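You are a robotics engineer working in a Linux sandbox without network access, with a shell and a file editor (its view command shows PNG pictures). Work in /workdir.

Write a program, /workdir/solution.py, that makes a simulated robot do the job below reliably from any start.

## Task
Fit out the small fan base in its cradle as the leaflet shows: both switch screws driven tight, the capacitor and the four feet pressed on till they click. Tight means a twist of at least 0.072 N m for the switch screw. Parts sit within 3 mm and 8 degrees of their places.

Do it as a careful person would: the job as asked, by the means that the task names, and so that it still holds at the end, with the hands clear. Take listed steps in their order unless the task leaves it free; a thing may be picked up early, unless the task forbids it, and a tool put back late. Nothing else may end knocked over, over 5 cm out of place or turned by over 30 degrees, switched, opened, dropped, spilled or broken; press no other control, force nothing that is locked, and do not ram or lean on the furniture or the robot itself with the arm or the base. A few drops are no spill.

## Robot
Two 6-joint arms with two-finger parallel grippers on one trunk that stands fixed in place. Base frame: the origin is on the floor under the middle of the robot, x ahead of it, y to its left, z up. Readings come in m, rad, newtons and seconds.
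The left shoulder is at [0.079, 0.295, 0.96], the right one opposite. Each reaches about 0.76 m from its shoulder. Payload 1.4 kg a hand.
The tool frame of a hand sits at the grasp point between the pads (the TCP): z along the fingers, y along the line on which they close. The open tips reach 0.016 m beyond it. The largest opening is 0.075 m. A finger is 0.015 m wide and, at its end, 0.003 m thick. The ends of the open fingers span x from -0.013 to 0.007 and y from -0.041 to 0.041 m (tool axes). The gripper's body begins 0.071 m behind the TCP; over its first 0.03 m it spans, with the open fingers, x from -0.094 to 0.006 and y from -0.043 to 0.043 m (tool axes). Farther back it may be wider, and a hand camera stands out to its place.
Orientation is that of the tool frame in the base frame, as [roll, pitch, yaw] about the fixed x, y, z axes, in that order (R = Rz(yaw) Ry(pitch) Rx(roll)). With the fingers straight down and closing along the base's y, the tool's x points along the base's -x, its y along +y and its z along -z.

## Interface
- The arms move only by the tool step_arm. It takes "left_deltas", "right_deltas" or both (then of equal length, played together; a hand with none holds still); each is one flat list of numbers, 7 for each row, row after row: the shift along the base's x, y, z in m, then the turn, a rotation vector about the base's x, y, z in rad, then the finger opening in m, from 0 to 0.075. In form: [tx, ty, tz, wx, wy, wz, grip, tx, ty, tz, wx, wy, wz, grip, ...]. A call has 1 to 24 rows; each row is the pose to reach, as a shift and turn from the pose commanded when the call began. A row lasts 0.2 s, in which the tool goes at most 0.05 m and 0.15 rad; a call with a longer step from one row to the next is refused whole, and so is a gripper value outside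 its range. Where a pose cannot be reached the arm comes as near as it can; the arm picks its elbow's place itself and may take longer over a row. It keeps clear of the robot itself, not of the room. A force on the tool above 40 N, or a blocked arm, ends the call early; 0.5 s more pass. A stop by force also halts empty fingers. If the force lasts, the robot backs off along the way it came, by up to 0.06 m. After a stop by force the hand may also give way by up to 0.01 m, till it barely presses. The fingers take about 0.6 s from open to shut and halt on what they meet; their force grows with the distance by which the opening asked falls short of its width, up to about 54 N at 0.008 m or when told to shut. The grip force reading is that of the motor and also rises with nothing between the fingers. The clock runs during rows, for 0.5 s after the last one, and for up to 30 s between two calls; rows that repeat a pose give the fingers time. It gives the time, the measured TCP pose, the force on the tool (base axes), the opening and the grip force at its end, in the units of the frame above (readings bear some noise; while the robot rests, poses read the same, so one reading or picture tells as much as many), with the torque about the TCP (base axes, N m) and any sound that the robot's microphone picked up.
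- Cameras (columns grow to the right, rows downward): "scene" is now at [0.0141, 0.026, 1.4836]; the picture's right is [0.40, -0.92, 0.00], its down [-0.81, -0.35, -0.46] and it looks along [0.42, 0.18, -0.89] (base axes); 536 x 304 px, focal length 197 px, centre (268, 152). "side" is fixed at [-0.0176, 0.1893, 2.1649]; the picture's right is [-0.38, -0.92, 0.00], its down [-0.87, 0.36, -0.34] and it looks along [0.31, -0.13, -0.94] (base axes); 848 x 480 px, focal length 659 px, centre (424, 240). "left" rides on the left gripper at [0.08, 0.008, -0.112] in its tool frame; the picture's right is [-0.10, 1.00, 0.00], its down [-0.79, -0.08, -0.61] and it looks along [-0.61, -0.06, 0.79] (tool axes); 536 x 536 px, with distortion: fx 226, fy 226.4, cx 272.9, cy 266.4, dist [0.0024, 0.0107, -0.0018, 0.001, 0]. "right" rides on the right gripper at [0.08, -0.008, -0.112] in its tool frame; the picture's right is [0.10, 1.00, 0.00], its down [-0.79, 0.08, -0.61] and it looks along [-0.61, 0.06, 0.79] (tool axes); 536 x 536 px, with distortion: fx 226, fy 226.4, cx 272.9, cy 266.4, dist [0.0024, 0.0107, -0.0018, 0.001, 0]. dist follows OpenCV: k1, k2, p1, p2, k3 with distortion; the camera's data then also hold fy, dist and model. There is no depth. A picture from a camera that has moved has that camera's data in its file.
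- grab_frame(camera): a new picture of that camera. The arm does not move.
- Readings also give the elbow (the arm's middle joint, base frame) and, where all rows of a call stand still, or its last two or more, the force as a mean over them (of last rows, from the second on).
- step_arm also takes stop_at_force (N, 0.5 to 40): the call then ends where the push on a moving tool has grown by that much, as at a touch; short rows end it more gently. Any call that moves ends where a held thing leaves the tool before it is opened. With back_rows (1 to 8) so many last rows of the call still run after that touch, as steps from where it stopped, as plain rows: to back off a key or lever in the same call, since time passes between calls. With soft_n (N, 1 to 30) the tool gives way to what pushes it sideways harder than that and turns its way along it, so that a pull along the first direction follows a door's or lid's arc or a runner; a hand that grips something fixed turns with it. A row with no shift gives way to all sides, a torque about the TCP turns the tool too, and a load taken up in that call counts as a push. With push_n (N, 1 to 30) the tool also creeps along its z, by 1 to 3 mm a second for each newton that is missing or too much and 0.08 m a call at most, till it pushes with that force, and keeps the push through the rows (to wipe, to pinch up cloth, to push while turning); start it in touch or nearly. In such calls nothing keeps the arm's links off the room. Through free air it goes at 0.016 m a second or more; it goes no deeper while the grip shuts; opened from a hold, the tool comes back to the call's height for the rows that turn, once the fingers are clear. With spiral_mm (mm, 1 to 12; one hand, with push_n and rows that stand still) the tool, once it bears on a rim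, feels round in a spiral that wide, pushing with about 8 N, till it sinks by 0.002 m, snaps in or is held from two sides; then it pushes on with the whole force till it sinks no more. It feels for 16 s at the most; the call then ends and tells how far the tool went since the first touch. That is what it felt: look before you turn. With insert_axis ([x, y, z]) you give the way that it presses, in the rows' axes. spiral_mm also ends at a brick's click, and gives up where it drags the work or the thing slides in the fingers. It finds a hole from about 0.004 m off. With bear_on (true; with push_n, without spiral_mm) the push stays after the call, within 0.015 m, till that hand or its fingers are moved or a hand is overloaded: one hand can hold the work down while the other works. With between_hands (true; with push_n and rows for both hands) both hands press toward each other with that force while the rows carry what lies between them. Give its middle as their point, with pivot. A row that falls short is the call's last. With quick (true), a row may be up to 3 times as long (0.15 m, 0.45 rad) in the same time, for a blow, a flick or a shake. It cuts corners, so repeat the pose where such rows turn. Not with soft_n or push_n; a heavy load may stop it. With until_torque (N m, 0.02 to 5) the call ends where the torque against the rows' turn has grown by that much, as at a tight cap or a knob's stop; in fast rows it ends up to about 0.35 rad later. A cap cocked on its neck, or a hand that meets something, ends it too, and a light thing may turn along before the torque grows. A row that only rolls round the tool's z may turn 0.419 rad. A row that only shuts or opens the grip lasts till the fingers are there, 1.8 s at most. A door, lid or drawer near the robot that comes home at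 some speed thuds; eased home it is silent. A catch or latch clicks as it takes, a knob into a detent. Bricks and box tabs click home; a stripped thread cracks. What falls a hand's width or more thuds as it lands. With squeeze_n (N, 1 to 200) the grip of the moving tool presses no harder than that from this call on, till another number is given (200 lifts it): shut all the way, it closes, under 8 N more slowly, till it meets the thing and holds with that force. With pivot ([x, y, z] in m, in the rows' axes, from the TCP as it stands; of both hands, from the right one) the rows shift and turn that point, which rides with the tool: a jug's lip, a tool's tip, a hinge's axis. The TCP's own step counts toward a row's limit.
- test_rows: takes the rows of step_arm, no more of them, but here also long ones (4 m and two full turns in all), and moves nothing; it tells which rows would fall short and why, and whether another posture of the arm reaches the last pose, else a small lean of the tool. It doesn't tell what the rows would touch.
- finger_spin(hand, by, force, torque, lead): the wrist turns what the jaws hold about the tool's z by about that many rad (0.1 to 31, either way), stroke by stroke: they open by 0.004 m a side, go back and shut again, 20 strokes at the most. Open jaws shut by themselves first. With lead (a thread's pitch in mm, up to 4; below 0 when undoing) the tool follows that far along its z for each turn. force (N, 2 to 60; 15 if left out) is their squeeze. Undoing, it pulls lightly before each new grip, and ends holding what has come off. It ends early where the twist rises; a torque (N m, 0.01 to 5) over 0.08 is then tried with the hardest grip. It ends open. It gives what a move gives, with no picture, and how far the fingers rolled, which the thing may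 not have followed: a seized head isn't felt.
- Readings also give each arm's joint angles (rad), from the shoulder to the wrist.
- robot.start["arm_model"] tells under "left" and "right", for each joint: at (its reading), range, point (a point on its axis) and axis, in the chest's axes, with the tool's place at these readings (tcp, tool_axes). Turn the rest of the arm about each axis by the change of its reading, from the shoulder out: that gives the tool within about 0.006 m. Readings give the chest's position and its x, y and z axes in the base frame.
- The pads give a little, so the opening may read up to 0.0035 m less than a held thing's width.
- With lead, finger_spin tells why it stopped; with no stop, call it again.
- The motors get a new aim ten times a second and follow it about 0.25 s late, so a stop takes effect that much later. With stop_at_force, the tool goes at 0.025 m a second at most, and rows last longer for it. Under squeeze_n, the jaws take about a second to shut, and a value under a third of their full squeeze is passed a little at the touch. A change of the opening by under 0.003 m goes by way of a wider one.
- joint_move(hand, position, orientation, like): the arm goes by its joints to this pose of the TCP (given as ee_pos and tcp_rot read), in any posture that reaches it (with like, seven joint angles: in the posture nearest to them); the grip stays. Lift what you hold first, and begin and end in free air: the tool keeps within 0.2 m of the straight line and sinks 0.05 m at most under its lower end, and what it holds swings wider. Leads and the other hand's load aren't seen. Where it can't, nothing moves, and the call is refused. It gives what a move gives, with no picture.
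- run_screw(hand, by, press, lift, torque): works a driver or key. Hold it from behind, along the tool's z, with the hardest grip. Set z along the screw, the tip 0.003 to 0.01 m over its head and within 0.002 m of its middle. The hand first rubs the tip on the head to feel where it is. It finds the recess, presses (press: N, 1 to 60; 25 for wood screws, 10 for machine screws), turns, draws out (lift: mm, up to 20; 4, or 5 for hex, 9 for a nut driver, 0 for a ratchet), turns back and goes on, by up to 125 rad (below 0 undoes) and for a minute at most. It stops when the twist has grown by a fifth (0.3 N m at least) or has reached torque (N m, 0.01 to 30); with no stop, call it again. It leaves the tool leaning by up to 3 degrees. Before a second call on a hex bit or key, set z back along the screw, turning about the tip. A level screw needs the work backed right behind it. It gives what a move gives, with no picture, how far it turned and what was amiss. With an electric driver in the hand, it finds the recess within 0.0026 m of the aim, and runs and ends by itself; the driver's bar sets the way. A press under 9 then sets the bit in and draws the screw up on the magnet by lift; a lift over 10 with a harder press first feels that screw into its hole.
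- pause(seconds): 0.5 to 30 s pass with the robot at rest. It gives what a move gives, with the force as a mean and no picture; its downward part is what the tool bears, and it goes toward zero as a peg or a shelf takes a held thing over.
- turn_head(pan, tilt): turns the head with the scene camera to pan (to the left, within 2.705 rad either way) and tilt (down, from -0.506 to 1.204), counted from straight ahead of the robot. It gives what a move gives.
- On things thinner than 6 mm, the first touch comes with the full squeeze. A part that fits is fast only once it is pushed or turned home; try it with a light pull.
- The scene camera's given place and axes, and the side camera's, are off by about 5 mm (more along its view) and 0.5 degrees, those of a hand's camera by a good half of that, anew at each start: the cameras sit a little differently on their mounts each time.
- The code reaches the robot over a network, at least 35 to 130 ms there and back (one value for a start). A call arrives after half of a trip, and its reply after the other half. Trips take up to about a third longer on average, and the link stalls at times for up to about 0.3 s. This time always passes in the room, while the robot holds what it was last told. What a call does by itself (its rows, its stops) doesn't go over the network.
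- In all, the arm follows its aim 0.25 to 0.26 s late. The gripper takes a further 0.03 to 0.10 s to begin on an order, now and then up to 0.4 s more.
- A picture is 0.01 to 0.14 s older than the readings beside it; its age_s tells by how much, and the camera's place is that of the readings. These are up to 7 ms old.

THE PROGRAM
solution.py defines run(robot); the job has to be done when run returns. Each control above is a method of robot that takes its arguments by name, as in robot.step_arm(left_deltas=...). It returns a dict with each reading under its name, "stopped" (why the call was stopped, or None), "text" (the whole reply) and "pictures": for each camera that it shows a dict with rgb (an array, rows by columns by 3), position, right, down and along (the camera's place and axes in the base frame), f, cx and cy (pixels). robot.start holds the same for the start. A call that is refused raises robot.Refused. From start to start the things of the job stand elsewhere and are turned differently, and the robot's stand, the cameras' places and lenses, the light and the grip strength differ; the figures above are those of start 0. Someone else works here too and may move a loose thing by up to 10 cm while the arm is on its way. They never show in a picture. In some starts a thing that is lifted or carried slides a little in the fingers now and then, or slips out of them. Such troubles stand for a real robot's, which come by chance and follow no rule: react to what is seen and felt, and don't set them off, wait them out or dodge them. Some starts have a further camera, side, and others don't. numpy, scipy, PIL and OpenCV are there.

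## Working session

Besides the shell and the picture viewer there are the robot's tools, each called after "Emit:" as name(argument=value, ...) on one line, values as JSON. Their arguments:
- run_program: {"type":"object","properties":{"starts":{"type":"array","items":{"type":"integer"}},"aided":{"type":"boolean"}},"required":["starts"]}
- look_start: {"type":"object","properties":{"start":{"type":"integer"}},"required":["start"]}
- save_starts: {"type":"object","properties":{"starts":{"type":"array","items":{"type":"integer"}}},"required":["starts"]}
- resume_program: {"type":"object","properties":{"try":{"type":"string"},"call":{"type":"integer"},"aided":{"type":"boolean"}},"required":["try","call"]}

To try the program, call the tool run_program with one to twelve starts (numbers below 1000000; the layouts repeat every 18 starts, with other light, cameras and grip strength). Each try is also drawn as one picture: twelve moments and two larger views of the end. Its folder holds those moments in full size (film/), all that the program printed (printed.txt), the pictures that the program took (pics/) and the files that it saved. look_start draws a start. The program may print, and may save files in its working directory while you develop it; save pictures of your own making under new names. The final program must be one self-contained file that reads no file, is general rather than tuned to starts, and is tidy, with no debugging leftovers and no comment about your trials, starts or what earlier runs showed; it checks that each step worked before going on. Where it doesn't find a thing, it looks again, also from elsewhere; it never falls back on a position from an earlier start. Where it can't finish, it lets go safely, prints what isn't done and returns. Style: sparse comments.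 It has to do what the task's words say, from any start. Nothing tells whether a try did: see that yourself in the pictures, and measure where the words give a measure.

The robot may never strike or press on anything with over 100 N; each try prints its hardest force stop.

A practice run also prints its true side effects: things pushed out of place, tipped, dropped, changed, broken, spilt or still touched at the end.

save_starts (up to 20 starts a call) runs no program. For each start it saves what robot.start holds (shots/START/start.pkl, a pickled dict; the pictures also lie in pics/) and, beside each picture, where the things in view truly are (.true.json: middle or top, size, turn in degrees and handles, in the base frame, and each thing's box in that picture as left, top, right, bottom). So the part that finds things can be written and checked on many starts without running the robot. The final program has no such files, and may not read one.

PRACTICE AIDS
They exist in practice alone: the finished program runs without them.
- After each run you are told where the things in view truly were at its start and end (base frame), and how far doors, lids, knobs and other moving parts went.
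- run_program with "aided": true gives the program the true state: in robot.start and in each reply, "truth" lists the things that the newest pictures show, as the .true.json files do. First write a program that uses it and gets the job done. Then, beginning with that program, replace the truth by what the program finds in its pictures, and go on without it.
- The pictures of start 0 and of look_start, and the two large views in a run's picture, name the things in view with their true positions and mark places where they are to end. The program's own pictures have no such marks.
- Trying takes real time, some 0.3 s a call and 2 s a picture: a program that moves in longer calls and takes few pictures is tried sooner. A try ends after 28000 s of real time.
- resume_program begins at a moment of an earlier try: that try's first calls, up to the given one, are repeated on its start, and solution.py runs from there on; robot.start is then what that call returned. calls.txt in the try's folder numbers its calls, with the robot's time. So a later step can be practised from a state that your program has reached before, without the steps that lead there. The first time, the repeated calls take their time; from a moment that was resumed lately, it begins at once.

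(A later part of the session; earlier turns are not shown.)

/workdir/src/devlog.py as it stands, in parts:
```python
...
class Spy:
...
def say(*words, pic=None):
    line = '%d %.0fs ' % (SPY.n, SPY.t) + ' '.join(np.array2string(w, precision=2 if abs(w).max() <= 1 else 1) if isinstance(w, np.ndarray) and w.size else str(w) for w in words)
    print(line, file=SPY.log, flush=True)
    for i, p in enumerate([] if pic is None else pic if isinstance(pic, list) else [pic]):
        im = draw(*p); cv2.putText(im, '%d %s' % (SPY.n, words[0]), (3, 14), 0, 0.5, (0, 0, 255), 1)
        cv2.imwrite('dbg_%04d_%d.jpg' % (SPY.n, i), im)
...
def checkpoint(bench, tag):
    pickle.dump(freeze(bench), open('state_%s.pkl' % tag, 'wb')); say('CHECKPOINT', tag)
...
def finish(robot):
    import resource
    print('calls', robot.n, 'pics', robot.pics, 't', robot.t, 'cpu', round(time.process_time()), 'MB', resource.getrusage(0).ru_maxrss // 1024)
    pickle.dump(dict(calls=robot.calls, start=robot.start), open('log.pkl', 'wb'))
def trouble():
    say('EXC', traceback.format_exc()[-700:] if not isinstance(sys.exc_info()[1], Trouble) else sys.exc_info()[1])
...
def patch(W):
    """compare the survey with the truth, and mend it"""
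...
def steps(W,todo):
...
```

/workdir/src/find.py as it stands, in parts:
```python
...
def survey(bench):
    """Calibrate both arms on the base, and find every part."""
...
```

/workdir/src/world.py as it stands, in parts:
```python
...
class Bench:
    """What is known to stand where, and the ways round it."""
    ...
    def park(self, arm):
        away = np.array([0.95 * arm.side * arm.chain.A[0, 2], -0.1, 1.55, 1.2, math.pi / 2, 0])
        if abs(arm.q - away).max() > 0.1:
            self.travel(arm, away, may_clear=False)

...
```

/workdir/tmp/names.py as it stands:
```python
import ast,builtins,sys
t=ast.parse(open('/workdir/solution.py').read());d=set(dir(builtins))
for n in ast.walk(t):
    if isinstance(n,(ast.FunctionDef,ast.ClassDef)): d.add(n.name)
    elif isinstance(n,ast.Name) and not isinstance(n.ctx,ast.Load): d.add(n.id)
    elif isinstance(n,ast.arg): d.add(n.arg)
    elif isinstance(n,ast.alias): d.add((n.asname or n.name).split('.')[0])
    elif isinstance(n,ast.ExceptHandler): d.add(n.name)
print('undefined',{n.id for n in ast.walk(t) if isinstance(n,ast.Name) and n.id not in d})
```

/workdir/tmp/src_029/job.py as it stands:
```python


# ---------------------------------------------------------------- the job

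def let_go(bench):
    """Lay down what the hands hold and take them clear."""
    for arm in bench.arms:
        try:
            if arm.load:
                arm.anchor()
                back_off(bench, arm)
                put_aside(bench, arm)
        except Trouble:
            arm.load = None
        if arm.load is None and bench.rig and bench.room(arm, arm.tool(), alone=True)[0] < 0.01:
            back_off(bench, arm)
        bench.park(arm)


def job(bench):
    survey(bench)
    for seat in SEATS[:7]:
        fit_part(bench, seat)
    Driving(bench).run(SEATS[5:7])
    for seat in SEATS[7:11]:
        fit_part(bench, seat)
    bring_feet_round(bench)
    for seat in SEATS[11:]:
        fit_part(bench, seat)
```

```bash
cd /workdir; cat build.sh; cat tmp/e032.py; cat src/devlog.py; cat src/job.py; wc -l src/*.py
```

```text
#!/bin/bash
cd /workdir; cat src/{kin,shape,see,parts,hand,kinds,arm,world}.py src/{find,plan,handle,rake,screw,job}.py "$@" > solution.py; python -c "import ast;ast.parse(open('solution.py').read())"
FEET=['B',11,12,13,14,15]
TODO={0:[4,5,6,'D'],1:[10,4,5,'G'],3:FEET,4:[0,2,4,5,6,'D'],5:[8,4,5,'G'],6:[4,5,6,'D'],7:FEET,8:[9,4,5,'G'],11:FEET,13:[2,9,4,5,6],15:[9,4,5,'G'],16:[4,5,6,'D']}
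CAP=1350
def run(robot):
    robot=Spy(robot)
    try:
        W=Bench(robot);survey(W);patch(W);checkpoint(W,'survey')
        steps(W,['K']+TODO[START%18])
        for a in W.arms: W.park(a)
    except Enough: say('CAP')
    except Exception: trouble()
    finish(robot)


import pickle, time, traceback, os, base64, zlib
np.set_printoptions(precision=1, suppress=True, linewidth=200)
SPY = None
class Enough(BaseException): pass
CAP = 1e9
class Spy:
    def __init__(s, robot):
        global SPY
        SPY = s
        s._r = robot; s.start = robot.start; s.Refused = robot.Refused; s.calls = []; s.n = 0; s.t = 0; s.truth = None; s.log = open('log.txt', 'w'); s.pics = 0
    def __getattr__(s, k):
        f = getattr(s._r, k)
        def g(**kw):
            s.n += 1
            if s.t > CAP: raise Enough()
            o = f(**kw); s.t = o.get('t', s.t)
            if o.get('truth') is not None: s.truth = o['truth']
            s.pics += k == 'grab_frame'
            if o.get('stopped') or extra(o.get('text', '')) and k != 'grab_frame': say('  !!', k, extra(o['text'])[:300])
            s.calls.append((k, kw, {a: ({c: {x: y for x, y in p.items() if x != 'rgb'} for c, p in b.items()} if a == 'pictures' else b) for a, b in o.items()}))
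            return o
        return g
def extra(text):
    return ' | '.join(l for l in text.split('\n') if l and ('out of reach' in l or not l.startswith(('left', 'right', 'chest', 'head', 't:', 'stops so far'))))
def draw(v, shape, T, size=300):
    uv = v.project(apply(T, shape.hull)); lo, hi = uv.min(0), uv.max(0); c = (lo + hi) / 2; r = min(max(hi - lo) / 2 * 1.25 + 14, 270); k = size / (2 * r)
    M = np.array([[k, 0, k * (0.5 - c[0] + r) - 0.5], [0, k, k * (0.5 - c[1] + r) - 0.5]])
    im = cv2.warpAffine(v.rgb, M, (size, size), flags=cv2.INTER_CUBIC).astype(np.float32)
    im = (255 * np.clip(im / max(np.percentile(im, 99.5), 1), 0, 1) ** 0.8).astype(np.uint8)[..., ::-1].copy()
    idx = v.visible(shape, T)
    if len(idx):
        for p in v.project(apply(T, shape.P[idx])) @ M[:, :2].T + M[:, 2]:
            cv2.circle(im, (int(p[0] * 16), int(p[1] * 16)), 12, (255, 0, 255), -1, cv2.LINE_AA, 4)
    return im[::-1, ::-1].copy()
def say(*words, pic=None):
    line = '%d %.0fs ' % (SPY.n, SPY.t) + ' '.join(np.array2string(w, precision=2 if abs(w).max() <= 1 else 1) if isinstance(w, np.ndarray) and w.size else str(w) for w in words)
    print(line, file=SPY.log, flush=True)
    for i, p in enumerate([] if pic is None else pic if isinstance(pic, list) else [pic]):
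        im = draw(*p); cv2.putText(im, '%d %s' % (SPY.n, words[0]), (3, 14), 0, 0.5, (0, 0, 255), 1)
        cv2.imwrite('dbg_%04d_%d.jpg' % (SPY.n, i), im)
def freeze(bench):
    arms = [{k: v for k, v in a.__dict__.items() if k not in ('robot', 'chain', 'load', 'partner')} | {'chain': a.chain.__dict__, 'load': bench.things.index(a.load) if a.load else None} for a in bench.arms]
    things = [{k: v for k, v in t.__dict__.items() if k not in ('kind', 'shape')} for t in bench.things]
    rest = {k: v for k, v in bench.__dict__.items() if k not in ('robot', 'arms', 'things', 'rig', 'clutter')}
    sight = [(bench.arms.index(s[0]),) + s[1:] for s in bench.rig.sightings]
    return dict(arms=arms, things=things, rest=rest, sight=sight, base=bench.rig.base, clutter=(bench.clutter.back, np.packbits(bench.clutter.field < 0)), floor=np.packbits(bench.clutter.floor == 0), n=SPY.n if SPY else 0, done=[s.done for s in SEATS])
def thaw(robot, d):
    W = Bench.__new__(Bench); W.__dict__.update(d['rest']); W.robot = robot; W.things = []; W.arms = []
    for t in d['things']:
        th = Thing(t['name'], None, 0); th.__dict__.update(t); W.things.append(th)
    for a in d['arms']:
        A = Arm.__new__(Arm); A.__dict__.update(a); A.dbg = []; A.robot = robot; A.chain = Chain.__new__(Chain); A.chain.__dict__.update(a['chain'])
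        A.load = None if a['load'] is None else W.things[a['load']]; W.arms.append(A)
    W.arms[0].partner, W.arms[1].partner = W.arms[::-1]
    for a in W.arms: a.adrift = a.halted = False
    W.rig = Rig(W.arms, d['base']); W.rig.sightings = [(W.arms[s[0]],) + s[1:] for s in d['sight']]
    W.clutter = Clutter.__new__(Clutter); W.clutter.back = d['clutter'][0]
    solid = np.unpackbits(d['clutter'][1])[:np.prod(Clutter.CELLS)].reshape(Clutter.CELLS) > 0
    W.clutter.field = ndimage.distance_transform_edt(~solid).astype(np.float32) * Clutter.STEP - 0.002
    fl = np.unpackbits(d['floor'])[:104 * 200].reshape(104, 200) > 0 if 'floor' in d else solid.any(2)
    W.clutter.floor = ndimage.distance_transform_edt(~fl).astype(np.float32) * Clutter.STEP
    for a in W.arms: a.__dict__.setdefault('tint_doubt', 0.4)
    W.__dict__.setdefault('sighted', [])
    for s, d in zip(SEATS, d.get('done', [])): s.done = d
    return W
def checkpoint(bench, tag):
    pickle.dump(freeze(bench), open('state_%s.pkl' % tag, 'wb')); say('CHECKPOINT', tag)
def resumed(robot):
    d = pickle.loads(zlib.decompress(base64.b64decode(STATE))); robot.n = d['n']
    return thaw(robot, d)
def finish(robot):
    import resource
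    print('calls', robot.n, 'pics', robot.pics, 't', robot.t, 'cpu', round(time.process_time()), 'MB', resource.getrusage(0).ru_maxrss // 1024)
    pickle.dump(dict(calls=robot.calls, start=robot.start), open('log.pkl', 'wb'))
def trouble():
    say('EXC', traceback.format_exc()[-700:] if not isinstance(sys.exc_info()[1], Trouble) else sys.exc_info()[1])
def tru(name, near=None):
    L = [t for t in SPY.truth or [] if name in t['name'] and 'centre' in t and (name != 'screw' or 'driver' not in t['name'])]
    if near is not None: L = sorted(L, key=lambda t: np.linalg.norm(t['centre'] - near))[:1]
    return [(t['centre'], t['yaw'], t['tilt']) for t in L]
def tru_in(bench, thing, goal):
    """true centre of the thing less the model's centre in the seat, corrected by the true base"""
    L = tru(thing.name if 'key' not in thing.name else thing.name.split()[0], apply(goal, thing.kind.middle))
    if not L: return ''
    return 'TRUE %s tilt %s' % (np.round((np.array(L[0][0]) - apply(goal, thing.kind.middle)) * 1e3).astype(int).tolist(), L[0][2])
import sys
START = int(os.getcwd().split('start')[-1]) if 'start' in os.getcwd() else 0
SHORT={'ballast weight':'weight','cord grommet':'grommet','piano switch':'switch','push-in foot':'foot','run capacitor':'capacitor','switch screw':'screw','terminal block':'terminal','vented base plate':'plate','yellow cross screwdriver':'driver'}
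def patch(W):
    """compare the survey with the truth, and mend it"""
    seen=[]
    for L in [SPY.start.get('truth')]+[c[2].get('truth') for c in SPY.calls]:
        for t in L or []:
            if 'centre' in t and not any(o['name']==t['name'] and np.linalg.norm(np.subtract(o['centre'],t['centre']))<0.004 for o in seen): seen.append(t)
    b=[t for t in seen if t['name']=='small fan base']
    if not b: return say('no base in truth')
    b=b[0];M=W.base@inv(flat(b['centre'][0],b['centre'][1],TABLE,yaw_of(W.base)+wrap(math.radians(b['yaw']+90)-yaw_of(W.base),math.pi)))
    good=[t for t in W.things if 'block' in t.name]
    for t in seen:
        n=SHORT.get(t['name'],t['name'].replace('piano ',''))
        if n not in KINDS or 'block' in n: continue
        c=apply(M,t['centre']);k=KINDS[n];r=int(np.argmin([abs(np.degrees(np.arccos(R[2,2]))-t['tilt']) for R in k.rests]))
        m=[x for x in W.things if x.name==n and x.T is not None and np.linalg.norm((x.at-c)[:2])<0.008 and x.rest==r and (k.round or abs(wrap(yaw_of(x.T)-math.radians(t['yaw']+90)-yaw_of(M),math.pi))<0.2)]
        if m: good.append(m[0])
        else:
            say('PATCH',n,apply(inv(W.base),c)*1e3,t['yaw'],t['tilt'],'had',[(apply(inv(W.base),x.at)*1e3,x.rest) for x in W.things if x.name==n and x.T is not None])
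def steps(W,todo):
    for k in todo:
        t0=time.time()
        try:
            if k=='D':
                D=Driving(W);D.MOST=4;D.run(SEATS[5:7])
            elif k=='F':
                D=Driving(W);D.run(SEATS[5:7])
            elif k=='G':
                D=Driving(W);D.run(SEATS[5:6])
            elif k=='K': gather(W,SEATS[:4])
            elif k=='L': gather(W,SEATS[4:])
            elif k=='B': bring_feet_round(W)
            elif k=='R':
                D=Driving(W);D.fetch(SEATS[5:7]);D.put_back()
            else: fit_part(W,SEATS[k])
        except Exception:
            trouble()
            for a in W.arms:
                if a.load:
                    t=a.load;a.load=None;t.T=None;t.fitted=True;W.park(a);a.fingers(OPEN)
            if not isinstance(k,str): SEATS[k].done=True
        say('STEP',k,'real %.0f s'%(time.time()-t0));checkpoint(W,str(k))


# ---------------------------------------------------------------- the job

def job(bench):
    survey(bench)
    for seats, wanted in ((SEATS[:4], SEATS[:4]), (SEATS[4:7], SEATS[4:])):
        gather(bench, wanted)
        for seat in seats:
            fit_part(bench, seat)
    Driving(bench).run(SEATS[5:7])
    for seat in SEATS[7:11]:
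        fit_part(bench, seat)
    bring_feet_round(bench)
    for seat in SEATS[11:]:
        fit_part(bench, seat)


def let_go(bench, arm):
    """Lay down what the hand holds and take it clear."""
    arm.adrift = True
    if bench.rig and bench.room(arm, arm.tool(), alone=True)[0] < 0.01:
        back_off(bench, arm)
    if arm.load:
        put_aside(bench, arm)
    bench.park(arm)


def run(robot):
    bench = Bench(robot)
    for step in [job] + [functools.partial(let_go, arm=arm) for arm in bench.arms]:
        try:
            step(bench)
        except Exception as trouble:
            print('Stopped:', trouble)
    left = ['fit the ' + seat.name for seat in SEATS if not seat.done]
    left += ['tighten a screw' for seat in SEATS if seat.name == 'screw' and not seat.fast]
    left += ['make the %s click' % seat.name for seat in SEATS if seat.clicks and seat.done and not seat.fast]
    print('Not done: ' + ', '.join(left) if left else 'All parts are fitted.')
   285 src/arm.py
    31 src/devarm.py
   131 src/devlog.py
   531 src/find.py
    55 src/hand.py
   597 src/handle.py
    39 src/job.py
   139 src/kin.py
    88 src/kinds.py
   124 src/parts.py
   214 src/plan.py
   194 src/rake.py
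   465 src/screw.py
   160 src/see.py
   107 src/shape.py
   263 src/world.py
  3423 total
```

```bash
cd /workdir; cat > tmp/e.py <<'E'
CAP=3500
def run(robot):
    robot=Spy(robot)
    try:
        W=Bench(robot);survey(W);patch(W);checkpoint(W,'survey')
        steps(W,['K',0,1,2,3,'L',4,5,6,'F',7,8,9,10,'B',11,12,13,14,15])
        for a in W.arms: W.park(a)
    except Enough: say('CAP')
    except Exception: trouble()
    finish(robot)
E
cp tmp/e.py tmp/efull.py; ./build.sh src/devlog.py tmp/e.py; python tmp/names.py; mkdir -p bak/src_034b; cp src/*.py bak/src_034b/; cat tmp/sm.sh; df -h /workdir | tail -1; du -sh runs
```

```text
undefined {'STATE'}
#!/bin/bash
for d in runs/$1_start*; do echo "== ${d#*start} (L$(( ${d#*start} % 18 )))"; grep -E "PATCH|stroke |raked|MISHAP|move |IN |EXC|Error|STEP|DROPPED|BLOCK|badly|longer|not arr|SLID|TIGHT|!!.*(orce|lock|thud|crack)|no base" $d/log.txt | sed -E 's/ None 0.0 ?//; s/ real .*//; s/attempt //; s/cost //' | awk '{printf "%s %s", $1, ""; $1="";$2=""; printf "%s; ", substr($0,3,70)} END {print ""}'; done
/dev/vda        252G  9.8G   72G  13% /
8.1G	runs
```

Emit:
run_program(starts=[126,127,128,129,130,131,132,133,134,135,136,137], aided=true)

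```text
start 126: the program ran to its end; ended at 1907 s after 1511 calls; force stops 0; side effects: none; picture: runs/034_start126/film.png
truly, at the start (base frame, m): red piano key middle [0.424, 0.286, 0.753], turned 80.0 degrees; white piano key middle [0.444, 0.33, 0.753], turned -173.0 degrees; yellow piano key middle [0.444, -0.005, 0.753], turned 131.0 degrees; blue piano key middle [0.397, 0.219, 0.753], turned 142.0 degrees; piano switch middle [0.426, 0.114, 0.751], turned -80.0 degrees; ballast weight middle [0.42, -0.194, 0.749], turned -70.0 degrees; terminal block middle [0.381, -0.06, 0.747], turned 44.0 degrees; cord grommet middle [0.408, 0.442, 0.748], turned 180.0 degrees; vented base plate middle [0.572, 0.422, 0.758], turned -69.0 degrees; switch screw middle [0.642, 0.002, 0.748], turned -19.0 degrees; run capacitor middle [0.36, 0.036, 0.753], turned -83.0 degrees; push-in foot middle [0.652, -0.081, 0.752], turned 26.0 degrees; push-in foot middle [0.405, -0.139, 0.752], turned 92.0 degrees; push-in foot middle [0.445, -0.14, 0.752], turned 106.0 degrees; push-in foot middle [0.45, -0.088, 0.752], turned 71.0 degrees; rocker switch middle [0.42, -0.468, 0.755], turned -95.0 degrees
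truly, at the end (base frame, m): red piano key middle [0.531, 0.172, 0.78], turned 91.0 degrees; white piano key middle [0.53, 0.151, 0.78], turned -90.0 degrees; yellow piano key middle [0.53, 0.128, 0.78], turned 90.0 degrees; blue piano key middle [0.531, 0.107, 0.78], turned -90.0 degrees; piano switch middle [0.531, 0.139, 0.804], turned 90.0 degrees; ballast weight middle [0.582, 0.195, 0.788], turned -90.0 degrees; terminal block middle [0.57, 0.148, 0.786], turned 90.0 degrees; cord grommet middle [0.638, 0.14, 0.809], turned 91.0 degrees; vented base plate middle [0.564, 0.14, 0.823], turned -90.0 degrees; run capacitor middle [0.583, 0.093, 0.792], turned -90.0 degrees; push-in foot middle [0.621, 0.059, 0.82], turned 57.0 degrees; push-in foot middle [0.509, 0.059, 0.82], turned 137.0 degrees; push-in foot middle [0.62, 0.221, 0.82], turned 137.0 degrees; push-in foot middle [0.508, 0.221, 0.82], turned -20.0 degrees; motor rotor middle [0.44, 0.67, 0.805], turned -90.0 degrees; brass thumb nut middle [0.405, 0.575, 0.745], turned -95.0 degrees
calls 1511 pics 664 t 1907.2 cpu 170 MB 251

start 127: the program ran to its end; ended at 2695 s after 2324 calls; force stops 0; side effects: none; picture: runs/034_start127/film.png
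truly, at the start (base frame, m): red piano key middle [0.413, 0.35, 0.753], turned 64.0 degrees; white piano key middle [0.422, 0.197, 0.753], turned 118.0 degrees; yellow piano key middle [0.571, 0.272, 0.753], turned -116.0 degrees; blue piano key middle [0.363, 0.134, 0.753], turned -63.0 degrees; piano switch middle [0.394, 0.075, 0.751], turned -174.0 degrees; ballast weight middle [0.379, -0.046, 0.749], turned -136.0 degrees; terminal block middle [0.522, -0.189, 0.747], turned 178.0 degrees; cord grommet middle [0.661, 0.269, 0.748], turned 14.0 degrees; vented base plate middle [0.546, 0.43, 0.757], turned 102.0 degrees; switch screw middle [0.432, -0.037, 0.748], turned -21.0 degrees; switch screw middle [0.357, -0.161, 0.748], turned -177.0 degrees; run capacitor middle [0.651, -0.05, 0.753], turned -106.0 degrees; push-in foot middle [0.376, 0.289, 0.752], turned 122.0 degrees; push-in foot middle [0.425, -0.131, 0.752], turned 118.0 degrees; push-in foot middle [0.433, -0.201, 0.752], turned 71.0 degrees; push-in foot middle [0.453, 0.018, 0.752], turned -120.0 degrees
truly, at the end (base frame, m): red piano key middle [0.53, 0.174, 0.78], turned 90.0 degrees; white piano key middle [0.53, 0.152, 0.78], turned -90.0 degrees; yellow piano key middle [0.53, 0.13, 0.78], turned -90.0 degrees; blue piano key middle [0.53, 0.107, 0.78], turned 90.0 degrees; piano switch middle [0.53, 0.14, 0.804], turned 90.0 degrees; ballast weight middle [0.582, 0.196, 0.788], turned -90.0 degrees; terminal block middle [0.57, 0.148, 0.786], turned 90.0 degrees; cord grommet middle [0.638, 0.141, 0.809], turned 90.0 degrees; vented base plate middle [0.564, 0.141, 0.823], turned -90.0 degrees; switch screw middle [0.53, 0.201, 0.792], turned 166.0 degrees; run capacitor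 middle [0.582, 0.093, 0.792], turned -90.0 degrees; push-in foot middle [0.508, 0.059, 0.82], turned 106.0 degrees; push-in foot middle [0.62, 0.221, 0.82], turned 161.0 degrees; push-in foot middle [0.62, 0.059, 0.82], turned 100.0 degrees; push-in foot middle [0.508, 0.221, 0.82], turned -106.0 degrees; rocker switch middle [0.42, -0.468, 0.755], turned -95.0 degrees
calls 2324 pics 947 t 2694.6 cpu 185 MB 256

start 128: the program ran to its end; ended at 2178 s after 1942 calls; force stops 0; side effects: none; picture: runs/034_start128/film.png
truly, at the start (base frame, m): red piano key middle [0.333, 0.214, 0.753], turned 179.0 degrees; white piano key middle [0.138, 0.537, 0.753], turned -44.0 degrees; yellow piano key middle [0.176, 0.432, 0.753], turned 179.0 degrees; blue piano key middle [0.303, 0.35, 0.753], turned 175.0 degrees; piano switch middle [0.402, 0.262, 0.751], turned -45.0 degrees; ballast weight middle [0.609, 0.367, 0.749], turned -165.0 degrees; terminal block middle [0.559, 0.103, 0.747], turned 112.0 degrees; cord grommet middle [0.309, 0.486, 0.748], turned 149.0 degrees; vented base plate middle [0.248, 0.639, 0.757], turned 67.0 degrees; switch screw middle [0.421, 0.134, 0.748], turned 177.0 degrees; run capacitor middle [0.506, 0.179, 0.753], turned -127.0 degrees; push-in foot middle [0.534, 0.509, 0.752], turned -157.0 degrees; push-in foot middle [0.481, 0.568, 0.752], turned -120.0 degrees; push-in foot middle [0.655, 0.331, 0.752], turned -86.0 degrees; push-in foot middle [0.488, 0.098, 0.752], turned 150.0 degrees; small fan base middle [0.442, 0.428, 0.787], turned -45.0 degrees
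truly, at the end (base frame, m): red piano key middle [0.394, 0.427, 0.78], turned 135.0 degrees; white piano key middle [0.409, 0.411, 0.78], turned 135.0 degrees; yellow piano key middle [0.425, 0.396, 0.78], turned -45.0 degrees; blue piano key middle [0.44, 0.38, 0.78], turned 135.0 degrees; piano switch middle [0.417, 0.403, 0.804], turned -45.0 degrees; ballast weight middle [0.415, 0.479, 0.788], turned 135.0 degrees; terminal block middle [0.44, 0.437, 0.786], turned 135.0 degrees; cord grommet middle [0.493, 0.48, 0.809], turned 136.0 degrees; vented base plate middle [0.441, 0.428, 0.823], turned -45.0 degrees; run capacitor middle [0.487, 0.407, 0.792], turned 135.0 degrees; push-in foot middle [0.344, 0.445, 0.82], turned -157.0 degrees; push-in foot middle [0.482, 0.57, 0.752], turned -121.0 degrees; push-in foot middle [0.538, 0.41, 0.82], turned -57.0 degrees; push-in foot middle [0.424, 0.524, 0.82], turned -151.0 degrees; leaflet middle [0.631, 0.607, 0.873], turned -45.0 degrees; small fan base middle [0.441, 0.428, 0.787], turned -45.0 degrees
calls 1942 pics 792 t 2178.2 cpu 228 MB 233

start 129: the program ran to its end; ended at 2891 s after 2471 calls; force stops 0; side effects: none; picture: runs/034_start129/film.png
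truly, at the start (base frame, m): red piano key middle [0.298, 0.251, 0.753], turned 95.0 degrees; white piano key middle [0.307, 0.197, 0.753], turned -82.0 degrees; yellow piano key middle [0.325, -0.027, 0.753], turned -177.0 degrees; blue piano key middle [0.32, 0.145, 0.753], turned 89.0 degrees; piano switch middle [0.392, 0.007, 0.751], turned -81.0 degrees; ballast weight middle [0.599, -0.039, 0.749], turned -23.0 degrees; terminal block middle [0.38, -0.175, 0.747], turned 23.0 degrees; cord grommet middle [0.317, 0.407, 0.748], turned -38.0 degrees; vented base plate middle [0.493, 0.448, 0.755], turned 123.0 degrees; switch screw middle [0.324, -0.189, 0.748], turned 158.0 degrees; switch screw middle [0.542, -0.041, 0.748], turned -126.0 degrees; run capacitor middle [0.333, -0.115, 0.753], turned -46.0 degrees; push-in foot middle [0.618, 0.076, 0.752], turned 57.0 degrees; push-in foot middle [0.607, -0.105, 0.752], turned -174.0 degrees; push-in foot middle [0.318, 0.039, 0.752], turned -156.0 degrees; push-in foot middle [0.468, -0.194, 0.752], turned 149.0 degrees
truly, at the end (base frame, m): red piano key middle [0.481, 0.173, 0.78], turned 90.0 degrees; white piano key middle [0.481, 0.151, 0.78], turned 90.0 degrees; yellow piano key middle [0.481, 0.129, 0.78], turned -90.0 degrees; blue piano key middle [0.481, 0.107, 0.78], turned -90.0 degrees; piano switch middle [0.48, 0.14, 0.804], turned 90.0 degrees; ballast weight middle [0.533, 0.195, 0.788], turned -90.0 degrees; terminal block middle [0.52, 0.148, 0.786], turned 90.0 degrees; cord grommet middle [0.589, 0.14, 0.809], turned -90.0 degrees; vented base plate middle [0.515, 0.14, 0.823], turned 90.0 degrees; switch screw middle [0.481, 0.201, 0.792], turned -176.0 degrees; run capacitor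 middle [0.533, 0.093, 0.792], turned 90.0 degrees; push-in foot middle [0.571, 0.221, 0.82], turned -63.0 degrees; push-in foot middle [0.571, 0.059, 0.821], turned -155.0 degrees; push-in foot middle [0.459, 0.221, 0.82], turned -156.0 degrees; push-in foot middle [0.459, 0.059, 0.82], turned 1.0 degrees; motor rotor middle [0.39, 0.67, 0.805], turned -90.0 degrees
calls 2471 pics 1015 t 2890.6 cpu 226 MB 264

start 130: the program ran to its end; ended at 2266 s after 1984 calls; force stops 0; side effects: none; picture: runs/034_start130/film.png
truly, at the start (base frame, m): red piano key middle [0.646, 0.252, 0.753], turned 4.0 degrees; white piano key middle [0.42, 0.396, 0.753], turned -124.0 degrees; yellow piano key middle [0.631, 0.076, 0.753], turned 22.0 degrees; blue piano key middle [0.296, 0.191, 0.753], turned -41.0 degrees; piano switch middle [0.392, 0.127, 0.751], turned 84.0 degrees; ballast weight middle [0.561, -0.06, 0.749], turned -170.0 degrees; terminal block middle [0.361, -0.157, 0.747], turned -112.0 degrees; cord grommet middle [0.315, 0.372, 0.748], turned -44.0 degrees; vented base plate middle [0.553, 0.364, 0.758], turned 1.0 degrees; switch screw middle [0.388, -0.224, 0.748], turned -117.0 degrees; switch screw middle [0.313, -0.138, 0.748], turned 140.0 degrees; run capacitor middle [0.389, -0.071, 0.753], turned -11.0 degrees; push-in foot middle [0.385, -0.016, 0.752], turned -21.0 degrees; push-in foot middle [0.305, 0.071, 0.752], turned 106.0 degrees; push-in foot middle [0.595, 0.007, 0.752], turned -16.0 degrees; push-in foot middle [0.635, 0.016, 0.752], turned 102.0 degrees
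truly, at the end (base frame, m): red piano key middle [0.48, 0.174, 0.78], turned -90.0 degrees; white piano key middle [0.48, 0.152, 0.78], turned -90.0 degrees; yellow piano key middle [0.48, 0.13, 0.78], turned -90.0 degrees; blue piano key middle [0.48, 0.108, 0.78], turned 90.0 degrees; piano switch middle [0.481, 0.14, 0.804], turned -90.0 degrees; ballast weight middle [0.532, 0.196, 0.788], turned 90.0 degrees; terminal block middle [0.521, 0.149, 0.786], turned -90.0 degrees; cord grommet middle [0.588, 0.141, 0.809], turned -90.0 degrees; vented base plate middle [0.514, 0.14, 0.823], turned -90.0 degrees; run capacitor middle [0.533, 0.094, 0.792], turned 90.0 degrees; push-in foot middle [0.459, 0.222, 0.82], turned 38.0 degrees; push-in foot middle [0.571, 0.222, 0.82], turned 134.0 degrees; push-in foot middle [0.459, 0.06, 0.82], turned -29.0 degrees; push-in foot middle [0.571, 0.06, 0.82], turned 168.0 degrees; motor rotor middle [0.39, 0.67, 0.805], turned -90.0 degrees; rocker switch middle [0.37, -0.468, 0.755], turned -95.0 degrees
calls 1984 pics 824 t 2265.8 cpu 203 MB 230

start 131: the program ran to its end; ended at 2449 s after 2107 calls; force stops 0; side effects: none; picture: runs/034_start131/film.png
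truly, at the start (base frame, m): red piano key middle [0.506, 0.254, 0.753], turned 124.0 degrees; white piano key middle [0.49, 0.091, 0.753], turned 10.0 degrees; yellow piano key middle [0.49, 0.342, 0.753], turned 132.0 degrees; blue piano key middle [0.413, 0.096, 0.753], turned 68.0 degrees; piano switch middle [0.456, -0.043, 0.751], turned -93.0 degrees; ballast weight middle [0.672, -0.138, 0.749], turned 15.0 degrees; terminal block middle [0.739, -0.114, 0.747], turned 70.0 degrees; cord grommet middle [0.575, 0.178, 0.748], turned -82.0 degrees; vented base plate middle [0.631, 0.324, 0.757], turned -104.0 degrees; switch screw middle [0.503, -0.053, 0.748], turned -37.0 degrees; switch screw middle [0.409, -0.004, 0.748], turned 78.0 degrees; run capacitor middle [0.469, -0.198, 0.753], turned -96.0 degrees; push-in foot middle [0.423, -0.166, 0.752], turned 76.0 degrees; push-in foot middle [0.489, -0.317, 0.752], turned 5.0 degrees; push-in foot middle [0.434, -0.296, 0.752], turned -3.0 degrees; push-in foot middle [0.525, -0.264, 0.752], turned -104.0 degrees
truly, at the end (base frame, m): red piano key middle [0.581, 0.074, 0.78], turned 89.0 degrees; white piano key middle [0.581, 0.051, 0.78], turned 90.0 degrees; yellow piano key middle [0.581, 0.029, 0.78], turned 90.0 degrees; blue piano key middle [0.58, 0.007, 0.78], turned 90.0 degrees; piano switch middle [0.581, 0.041, 0.804], turned -90.0 degrees; ballast weight middle [0.633, 0.095, 0.788], turned 90.0 degrees; terminal block middle [0.621, 0.048, 0.786], turned 89.0 degrees; cord grommet middle [0.689, 0.04, 0.809], turned 89.0 degrees; vented base plate middle [0.615, 0.041, 0.823], turned -91.0 degrees; run capacitor middle [0.633, -0.007, 0.792], turned -91.0 degrees; push-in foot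 middle [0.672, 0.121, 0.82], turned 107.0 degrees; push-in foot middle [0.56, 0.122, 0.82], turned -120.0 degrees; black bearing cap middle [0.405, 0.58, 0.745], turned -93.0 degrees; motor rotor middle [0.49, 0.57, 0.805], turned -90.0 degrees; felt oil ring middle [0.405, 0.642, 0.744], turned -88.0 degrees; rocker switch middle [0.47, -0.568, 0.755], turned -95.0 degrees
calls 2107 pics 840 t 2448.5 cpu 162 MB 235

start 132: the program ran to its end; ended at 2679 s after 2192 calls; force stops 0; side effects: fb cover on the floor; picture: runs/034_start132/film.png
truly, at the start (base frame, m): red piano key middle [0.33, 0.33, 0.753], turned 94.0 degrees; white piano key middle [0.387, 0.284, 0.753], turned 12.0 degrees; yellow piano key middle [0.395, -0.018, 0.753], turned -93.0 degrees; blue piano key middle [0.621, 0.332, 0.753], turned 20.0 degrees; piano switch middle [0.368, 0.44, 0.751], turned 83.0 degrees; ballast weight middle [0.402, -0.11, 0.749], turned -96.0 degrees; terminal block middle [0.482, -0.132, 0.747], turned -21.0 degrees; cord grommet middle [0.392, 0.214, 0.748], turned 76.0 degrees; vented base plate middle [0.554, 0.496, 0.755], turned 95.0 degrees; switch screw middle [0.542, -0.064, 0.748], turned 177.0 degrees; switch screw middle [0.638, 0.118, 0.748], turned 164.0 degrees; run capacitor middle [0.331, -0.047, 0.753], turned 36.0 degrees; push-in foot middle [0.296, 0.275, 0.752], turned -99.0 degrees; push-in foot middle [0.329, -0.196, 0.752], turned -99.0 degrees; push-in foot middle [0.367, 0.142, 0.752], turned 111.0 degrees; push-in foot middle [0.556, 0.029, 0.752], turned -19.0 degrees
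truly, at the end (base frame, m): red piano key middle [0.48, 0.224, 0.78], turned 90.0 degrees; white piano key middle [0.48, 0.202, 0.78], turned -90.0 degrees; yellow piano key middle [0.481, 0.18, 0.78], turned 90.0 degrees; blue piano key middle [0.48, 0.158, 0.78], turned -90.0 degrees; piano switch middle [0.362, 0.472, 0.751], turned 101.0 degrees; ballast weight middle [0.532, 0.246, 0.788], turned -90.0 degrees; terminal block middle [0.52, 0.199, 0.786], turned -90.0 degrees; cord grommet middle [0.588, 0.191, 0.809], turned -90.0 degrees; vented base plate middle [-0.087, 0.523, 0.006], turned -18.0 degrees; switch screw middle [0.366, 0.072, 0.743], turned 41.0 degrees; run capacitor middle [0.532, 0.144, 0.792], turned 90.0 degrees; push-in foot middle [0.57, 0.272, 0.82], turned 68.0 degrees; push-in foot middle [0.57, 0.11, 0.82], turned 70.0 degrees; push-in foot middle [0.458, 0.272, 0.82], turned -24.0 degrees; push-in foot middle [0.458, 0.11, 0.82], turned -3.0 degrees; brass thumb nut middle [0.355, 0.625, 0.745], turned -95.0 degrees
calls 2192 pics 993 t 2678.9 cpu 377 MB 242

start 133: the program ran to its end; ended at 3001 s after 2509 calls; force stops 1, the hardest at 40 N; side effects: none; picture: runs/034_start133/film.png
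truly, at the start (base frame, m): red piano key middle [0.48, 0.19, 0.753], turned 59.0 degrees; white piano key middle [0.496, 0.32, 0.753], turned 17.0 degrees; yellow piano key middle [0.405, 0.006, 0.753], turned -47.0 degrees; blue piano key middle [0.406, 0.376, 0.753], turned -66.0 degrees; piano switch middle [0.457, 0.027, 0.751], turned -84.0 degrees; ballast weight middle [0.692, -0.054, 0.749], turned -2.0 degrees; terminal block middle [0.511, -0.066, 0.747], turned 55.0 degrees; cord grommet middle [0.433, 0.176, 0.748], turned -18.0 degrees; vented base plate middle [0.633, 0.397, 0.758], turned -104.0 degrees; switch screw middle [0.38, 0.117, 0.748], turned -125.0 degrees; switch screw middle [0.397, -0.04, 0.748], turned -150.0 degrees; run capacitor middle [0.472, -0.219, 0.753], turned 81.0 degrees; push-in foot middle [0.456, -0.082, 0.752], turned -31.0 degrees; push-in foot middle [0.739, -0.009, 0.752], turned 105.0 degrees; push-in foot middle [0.684, -0.013, 0.748], turned 56.0 degrees; push-in foot middle [0.683, -0.175, 0.75], turned 119.0 degrees
truly, at the end (base frame, m): red piano key middle [0.58, 0.173, 0.78], turned -90.0 degrees; white piano key middle [0.58, 0.15, 0.78], turned 90.0 degrees; yellow piano key middle [0.58, 0.128, 0.78], turned -90.0 degrees; piano switch middle [0.58, 0.139, 0.804], turned -90.0 degrees; ballast weight middle [0.632, 0.195, 0.788], turned 90.0 degrees; terminal block middle [0.621, 0.147, 0.786], turned 90.0 degrees; cord grommet middle [0.688, 0.14, 0.809], turned 89.0 degrees; vented base plate middle [0.615, 0.14, 0.823], turned -90.0 degrees; run capacitor middle [0.633, 0.093, 0.792], turned 90.0 degrees; push-in foot middle [0.559, 0.221, 0.82], turned 15.0 degrees; push-in foot middle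 [0.671, 0.059, 0.82], turned 93.0 degrees; push-in foot middle [0.559, 0.059, 0.82], turned -36.0 degrees; push-in foot middle [0.671, 0.22, 0.82], turned -162.0 degrees; black bearing cap middle [0.405, 0.68, 0.745], turned -93.0 degrees; brass thumb nut middle [0.455, 0.575, 0.745], turned -95.0 degrees; motor rotor middle [0.49, 0.67, 0.805], turned -90.0 degrees
calls 2509 pics 1041 t 3001.0 cpu 245 MB 257

start 134: the program ran to its end; ended at 2381 s after 1910 calls; force stops 0; side effects: none; picture: runs/034_start134/film.png
truly, at the start (base frame, m): red piano key middle [0.436, 0.052, 0.753], turned -31.0 degrees; white piano key middle [0.439, 0.113, 0.753], turned -21.0 degrees; yellow piano key middle [0.355, 0.33, 0.753], turned 119.0 degrees; blue piano key middle [0.384, 0.388, 0.753], turned 147.0 degrees; piano switch middle [0.341, -0.003, 0.751], turned 88.0 degrees; ballast weight middle [0.652, -0.032, 0.749], turned 127.0 degrees; terminal block middle [0.375, -0.162, 0.747], turned -101.0 degrees; cord grommet middle [0.389, 0.226, 0.748], turned 75.0 degrees; vented base plate middle [0.614, 0.36, 0.758], turned 97.0 degrees; switch screw middle [0.344, 0.145, 0.748], turned -144.0 degrees; switch screw middle [0.405, -0.145, 0.743], turned -23.0 degrees; run capacitor middle [0.438, -0.044, 0.753], turned -46.0 degrees; push-in foot middle [0.419, -0.256, 0.752], turned -16.0 degrees; push-in foot middle [0.403, 0.182, 0.752], turned 167.0 degrees; push-in foot middle [0.387, 0.061, 0.752], turned -153.0 degrees; push-in foot middle [0.596, -0.019, 0.752], turned 77.0 degrees
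truly, at the end (base frame, m): red piano key middle [0.53, 0.173, 0.78], turned -90.0 degrees; white piano key middle [0.531, 0.151, 0.78], turned 90.0 degrees; yellow piano key middle [0.531, 0.129, 0.78], turned -90.0 degrees; blue piano key middle [0.531, 0.106, 0.78], turned -90.0 degrees; piano switch middle [0.53, 0.14, 0.804], turned -90.0 degrees; ballast weight middle [0.582, 0.195, 0.788], turned 90.0 degrees; terminal block middle [0.571, 0.147, 0.786], turned -91.0 degrees; cord grommet middle [0.638, 0.14, 0.809], turned 91.0 degrees; vented base plate middle [0.564, 0.14, 0.823], turned 90.0 degrees; switch screw middle [0.531, 0.201, 0.792], turned -83.0 degrees; run capacitor middle [0.583, 0.093, 0.792], turned -90.0 degrees; push-in foot middle [0.509, 0.059, 0.82], turned -166.0 degrees; push-in foot middle [0.509, 0.221, 0.82], turned 1.0 degrees; push-in foot middle [0.621, 0.221, 0.82], turned -170.0 degrees; push-in foot middle [0.621, 0.059, 0.82], turned 47.0 degrees; rocker switch middle [0.42, -0.468, 0.755], turned -95.0 degrees
calls 1910 pics 749 t 2381.3 cpu 169 MB 281

start 135: the program ran to its end; ended at 3275 s after 3095 calls; force stops 0; side effects: none; picture: runs/034_start135/film.png
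truly, at the start (base frame, m): red piano key middle [0.372, 0.319, 0.753], turned 9.0 degrees; white piano key middle [0.242, 0.302, 0.753], turned -16.0 degrees; yellow piano key middle [0.326, 0.398, 0.753], turned 47.0 degrees; blue piano key middle [0.21, 0.444, 0.753], turned 174.0 degrees; piano switch middle [0.28, 0.371, 0.751], turned -52.0 degrees; ballast weight middle [0.555, 0.428, 0.749], turned -49.0 degrees; terminal block middle [0.512, 0.459, 0.747], turned 48.0 degrees; cord grommet middle [0.137, 0.526, 0.748], turned 132.0 degrees; vented base plate middle [0.174, 0.73, 0.756], turned 16.0 degrees; switch screw middle [0.395, 0.263, 0.748], turned 43.0 degrees; run capacitor middle [0.412, 0.174, 0.753], turned -153.0 degrees; push-in foot middle [0.337, 0.237, 0.752], turned -106.0 degrees; push-in foot middle [0.507, 0.112, 0.752], turned 114.0 degrees; push-in foot middle [0.569, 0.482, 0.752], turned -174.0 degrees; push-in foot middle [0.606, 0.313, 0.752], turned 177.0 degrees; plate rest middle [0.219, 0.665, 0.746], turned -45.0 degrees
truly, at the end (base frame, m): red piano key middle [0.324, 0.497, 0.78], turned -45.0 degrees; white piano key middle [0.34, 0.481, 0.78], turned -45.0 degrees; yellow piano key middle [0.355, 0.466, 0.78], turned -45.0 degrees; blue piano key middle [0.371, 0.45, 0.78], turned -45.0 degrees; piano switch middle [0.347, 0.474, 0.804], turned -45.0 degrees; ballast weight middle [0.345, 0.549, 0.788], turned -45.0 degrees; terminal block middle [0.37, 0.508, 0.786], turned 135.0 degrees; cord grommet middle [0.423, 0.55, 0.809], turned -45.0 degrees; vented base plate middle [0.371, 0.498, 0.823], turned 135.0 degrees; run capacitor middle [0.417, 0.477, 0.792], turned -45.0 degrees; push-in foot middle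 [0.353, 0.595, 0.82], turned -136.0 degrees; push-in foot middle [0.468, 0.48, 0.82], turned 159.0 degrees; push-in foot middle [0.274, 0.515, 0.82], turned -97.0 degrees; push-in foot middle [0.389, 0.401, 0.82], turned -32.0 degrees; small fan base middle [0.371, 0.498, 0.787], turned -45.0 degrees; plate rest middle [0.219, 0.665, 0.746], turned -45.0 degrees
calls 3095 pics 1175 t 3275.3 cpu 387 MB 255

start 136: the program ran to its end; ended at 3047 s after 2602 calls; force stops 0; side effects: none; picture: runs/034_start136/film.png
truly, at the start (base frame, m): red piano key middle [0.513, 0.042, 0.753], turned 90.0 degrees; white piano key middle [0.514, 0.319, 0.753], turned -73.0 degrees; yellow piano key middle [0.436, -0.188, 0.753], turned 144.0 degrees; blue piano key middle [0.418, 0.291, 0.753], turned 11.0 degrees; piano switch middle [0.465, 0.025, 0.751], turned -94.0 degrees; ballast weight middle [0.68, -0.083, 0.749], turned 120.0 degrees; terminal block middle [0.497, -0.079, 0.747], turned -141.0 degrees; cord grommet middle [0.459, 0.241, 0.748], turned 0.0 degrees; vented base plate middle [0.656, 0.363, 0.758], turned -76.0 degrees; switch screw middle [0.389, -0.209, 0.748], turned -66.0 degrees; switch screw middle [0.49, -0.131, 0.748], turned 28.0 degrees; run capacitor middle [0.406, 0.024, 0.753], turned 88.0 degrees; push-in foot middle [0.554, -0.04, 0.752], turned 137.0 degrees; push-in foot middle [0.489, -0.181, 0.752], turned 176.0 degrees; push-in foot middle [0.418, -0.088, 0.752], turned -146.0 degrees; push-in foot middle [0.571, -0.242, 0.752], turned 107.0 degrees
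truly, at the end (base frame, m): red piano key middle [0.581, 0.124, 0.78], turned 90.0 degrees; white piano key middle [0.453, 0.361, 0.753], turned -89.0 degrees; yellow piano key middle [0.581, 0.08, 0.78], turned -90.0 degrees; blue piano key middle [0.581, 0.058, 0.78], turned 90.0 degrees; piano switch middle [0.581, 0.091, 0.804], turned -90.0 degrees; ballast weight middle [0.633, 0.146, 0.788], turned 90.0 degrees; terminal block middle [0.621, 0.098, 0.786], turned -91.0 degrees; cord grommet middle [0.689, 0.091, 0.809], turned 90.0 degrees; vented base plate middle [0.615, 0.091, 0.823], turned -90.0 degrees; switch screw middle [0.581, 0.152, 0.792], turned -127.0 degrees; switch screw middle [0.581, 0.03, 0.792], turned 19.0 degrees; run capacitor middle [0.633, 0.044, 0.792], turned 90.0 degrees; push-in foot middle [0.671, 0.01, 0.82], turned 147.0 degrees; push-in foot middle [0.671, 0.172, 0.82], turned -152.0 degrees; push-in foot middle [0.559, 0.172, 0.82], turned 123.0 degrees; push-in foot middle [0.559, 0.01, 0.82], turned 76.0 degrees
calls 2602 pics 1033 t 3047.4 cpu 225 MB 254

start 137: the program ran to its end; ended at 2661 s after 2220 calls; force stops 0; side effects: none; picture: runs/034_start137/film.png
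truly, at the start (base frame, m): red piano key middle [0.641, 0.281, 0.753], turned 89.0 degrees; white piano key middle [0.33, 0.476, 0.753], turned 23.0 degrees; yellow piano key middle [0.341, 0.428, 0.753], turned 144.0 degrees; blue piano key middle [0.363, 0.275, 0.753], turned 158.0 degrees; piano switch middle [0.37, 0.118, 0.751], turned -95.0 degrees; ballast weight middle [0.57, 0.002, 0.749], turned -65.0 degrees; terminal block middle [0.55, -0.16, 0.747], turned -52.0 degrees; cord grommet middle [0.391, 0.338, 0.748], turned -83.0 degrees; vented base plate middle [0.528, 0.45, 0.758], turned 107.0 degrees; switch screw middle [0.291, 0.157, 0.748], turned 52.0 degrees; switch screw middle [0.381, -0.15, 0.748], turned -51.0 degrees; run capacitor middle [0.325, -0.142, 0.753], turned -152.0 degrees; push-in foot middle [0.391, -0.037, 0.752], turned -99.0 degrees; push-in foot middle [0.333, -0.04, 0.752], turned -26.0 degrees; push-in foot middle [0.636, 0.178, 0.752], turned 145.0 degrees; push-in foot middle [0.456, -0.138, 0.752], turned -110.0 degrees
truly, at the end (base frame, m): red piano key middle [0.48, 0.223, 0.78], turned -90.0 degrees; white piano key middle [0.481, 0.201, 0.78], turned -90.0 degrees; yellow piano key middle [0.481, 0.179, 0.78], turned -90.0 degrees; blue piano key middle [0.481, 0.157, 0.78], turned 90.0 degrees; piano switch middle [0.48, 0.19, 0.804], turned -90.0 degrees; ballast weight middle [0.532, 0.245, 0.788], turned 90.0 degrees; terminal block middle [0.52, 0.198, 0.786], turned 90.0 degrees; cord grommet middle [0.588, 0.19, 0.809], turned -90.0 degrees; vented base plate middle [0.515, 0.19, 0.823], turned -90.0 degrees; run capacitor middle [0.533, 0.143, 0.792], turned -90.0 degrees; push-in foot middle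 [0.571, 0.271, 0.82], turned -54.0 degrees; push-in foot middle [0.459, 0.271, 0.82], turned 170.0 degrees; push-in foot middle [0.571, 0.109, 0.82], turned -11.0 degrees; push-in foot middle [0.459, 0.109, 0.82], turned -79.0 degrees; rocker switch middle [0.37, -0.418, 0.755], turned -95.0 degrees; brass thumb nut middle [0.355, 0.625, 0.745], turned -95.0 degrees
calls 2220 pics 874 t 2660.5 cpu 212 MB 243
```

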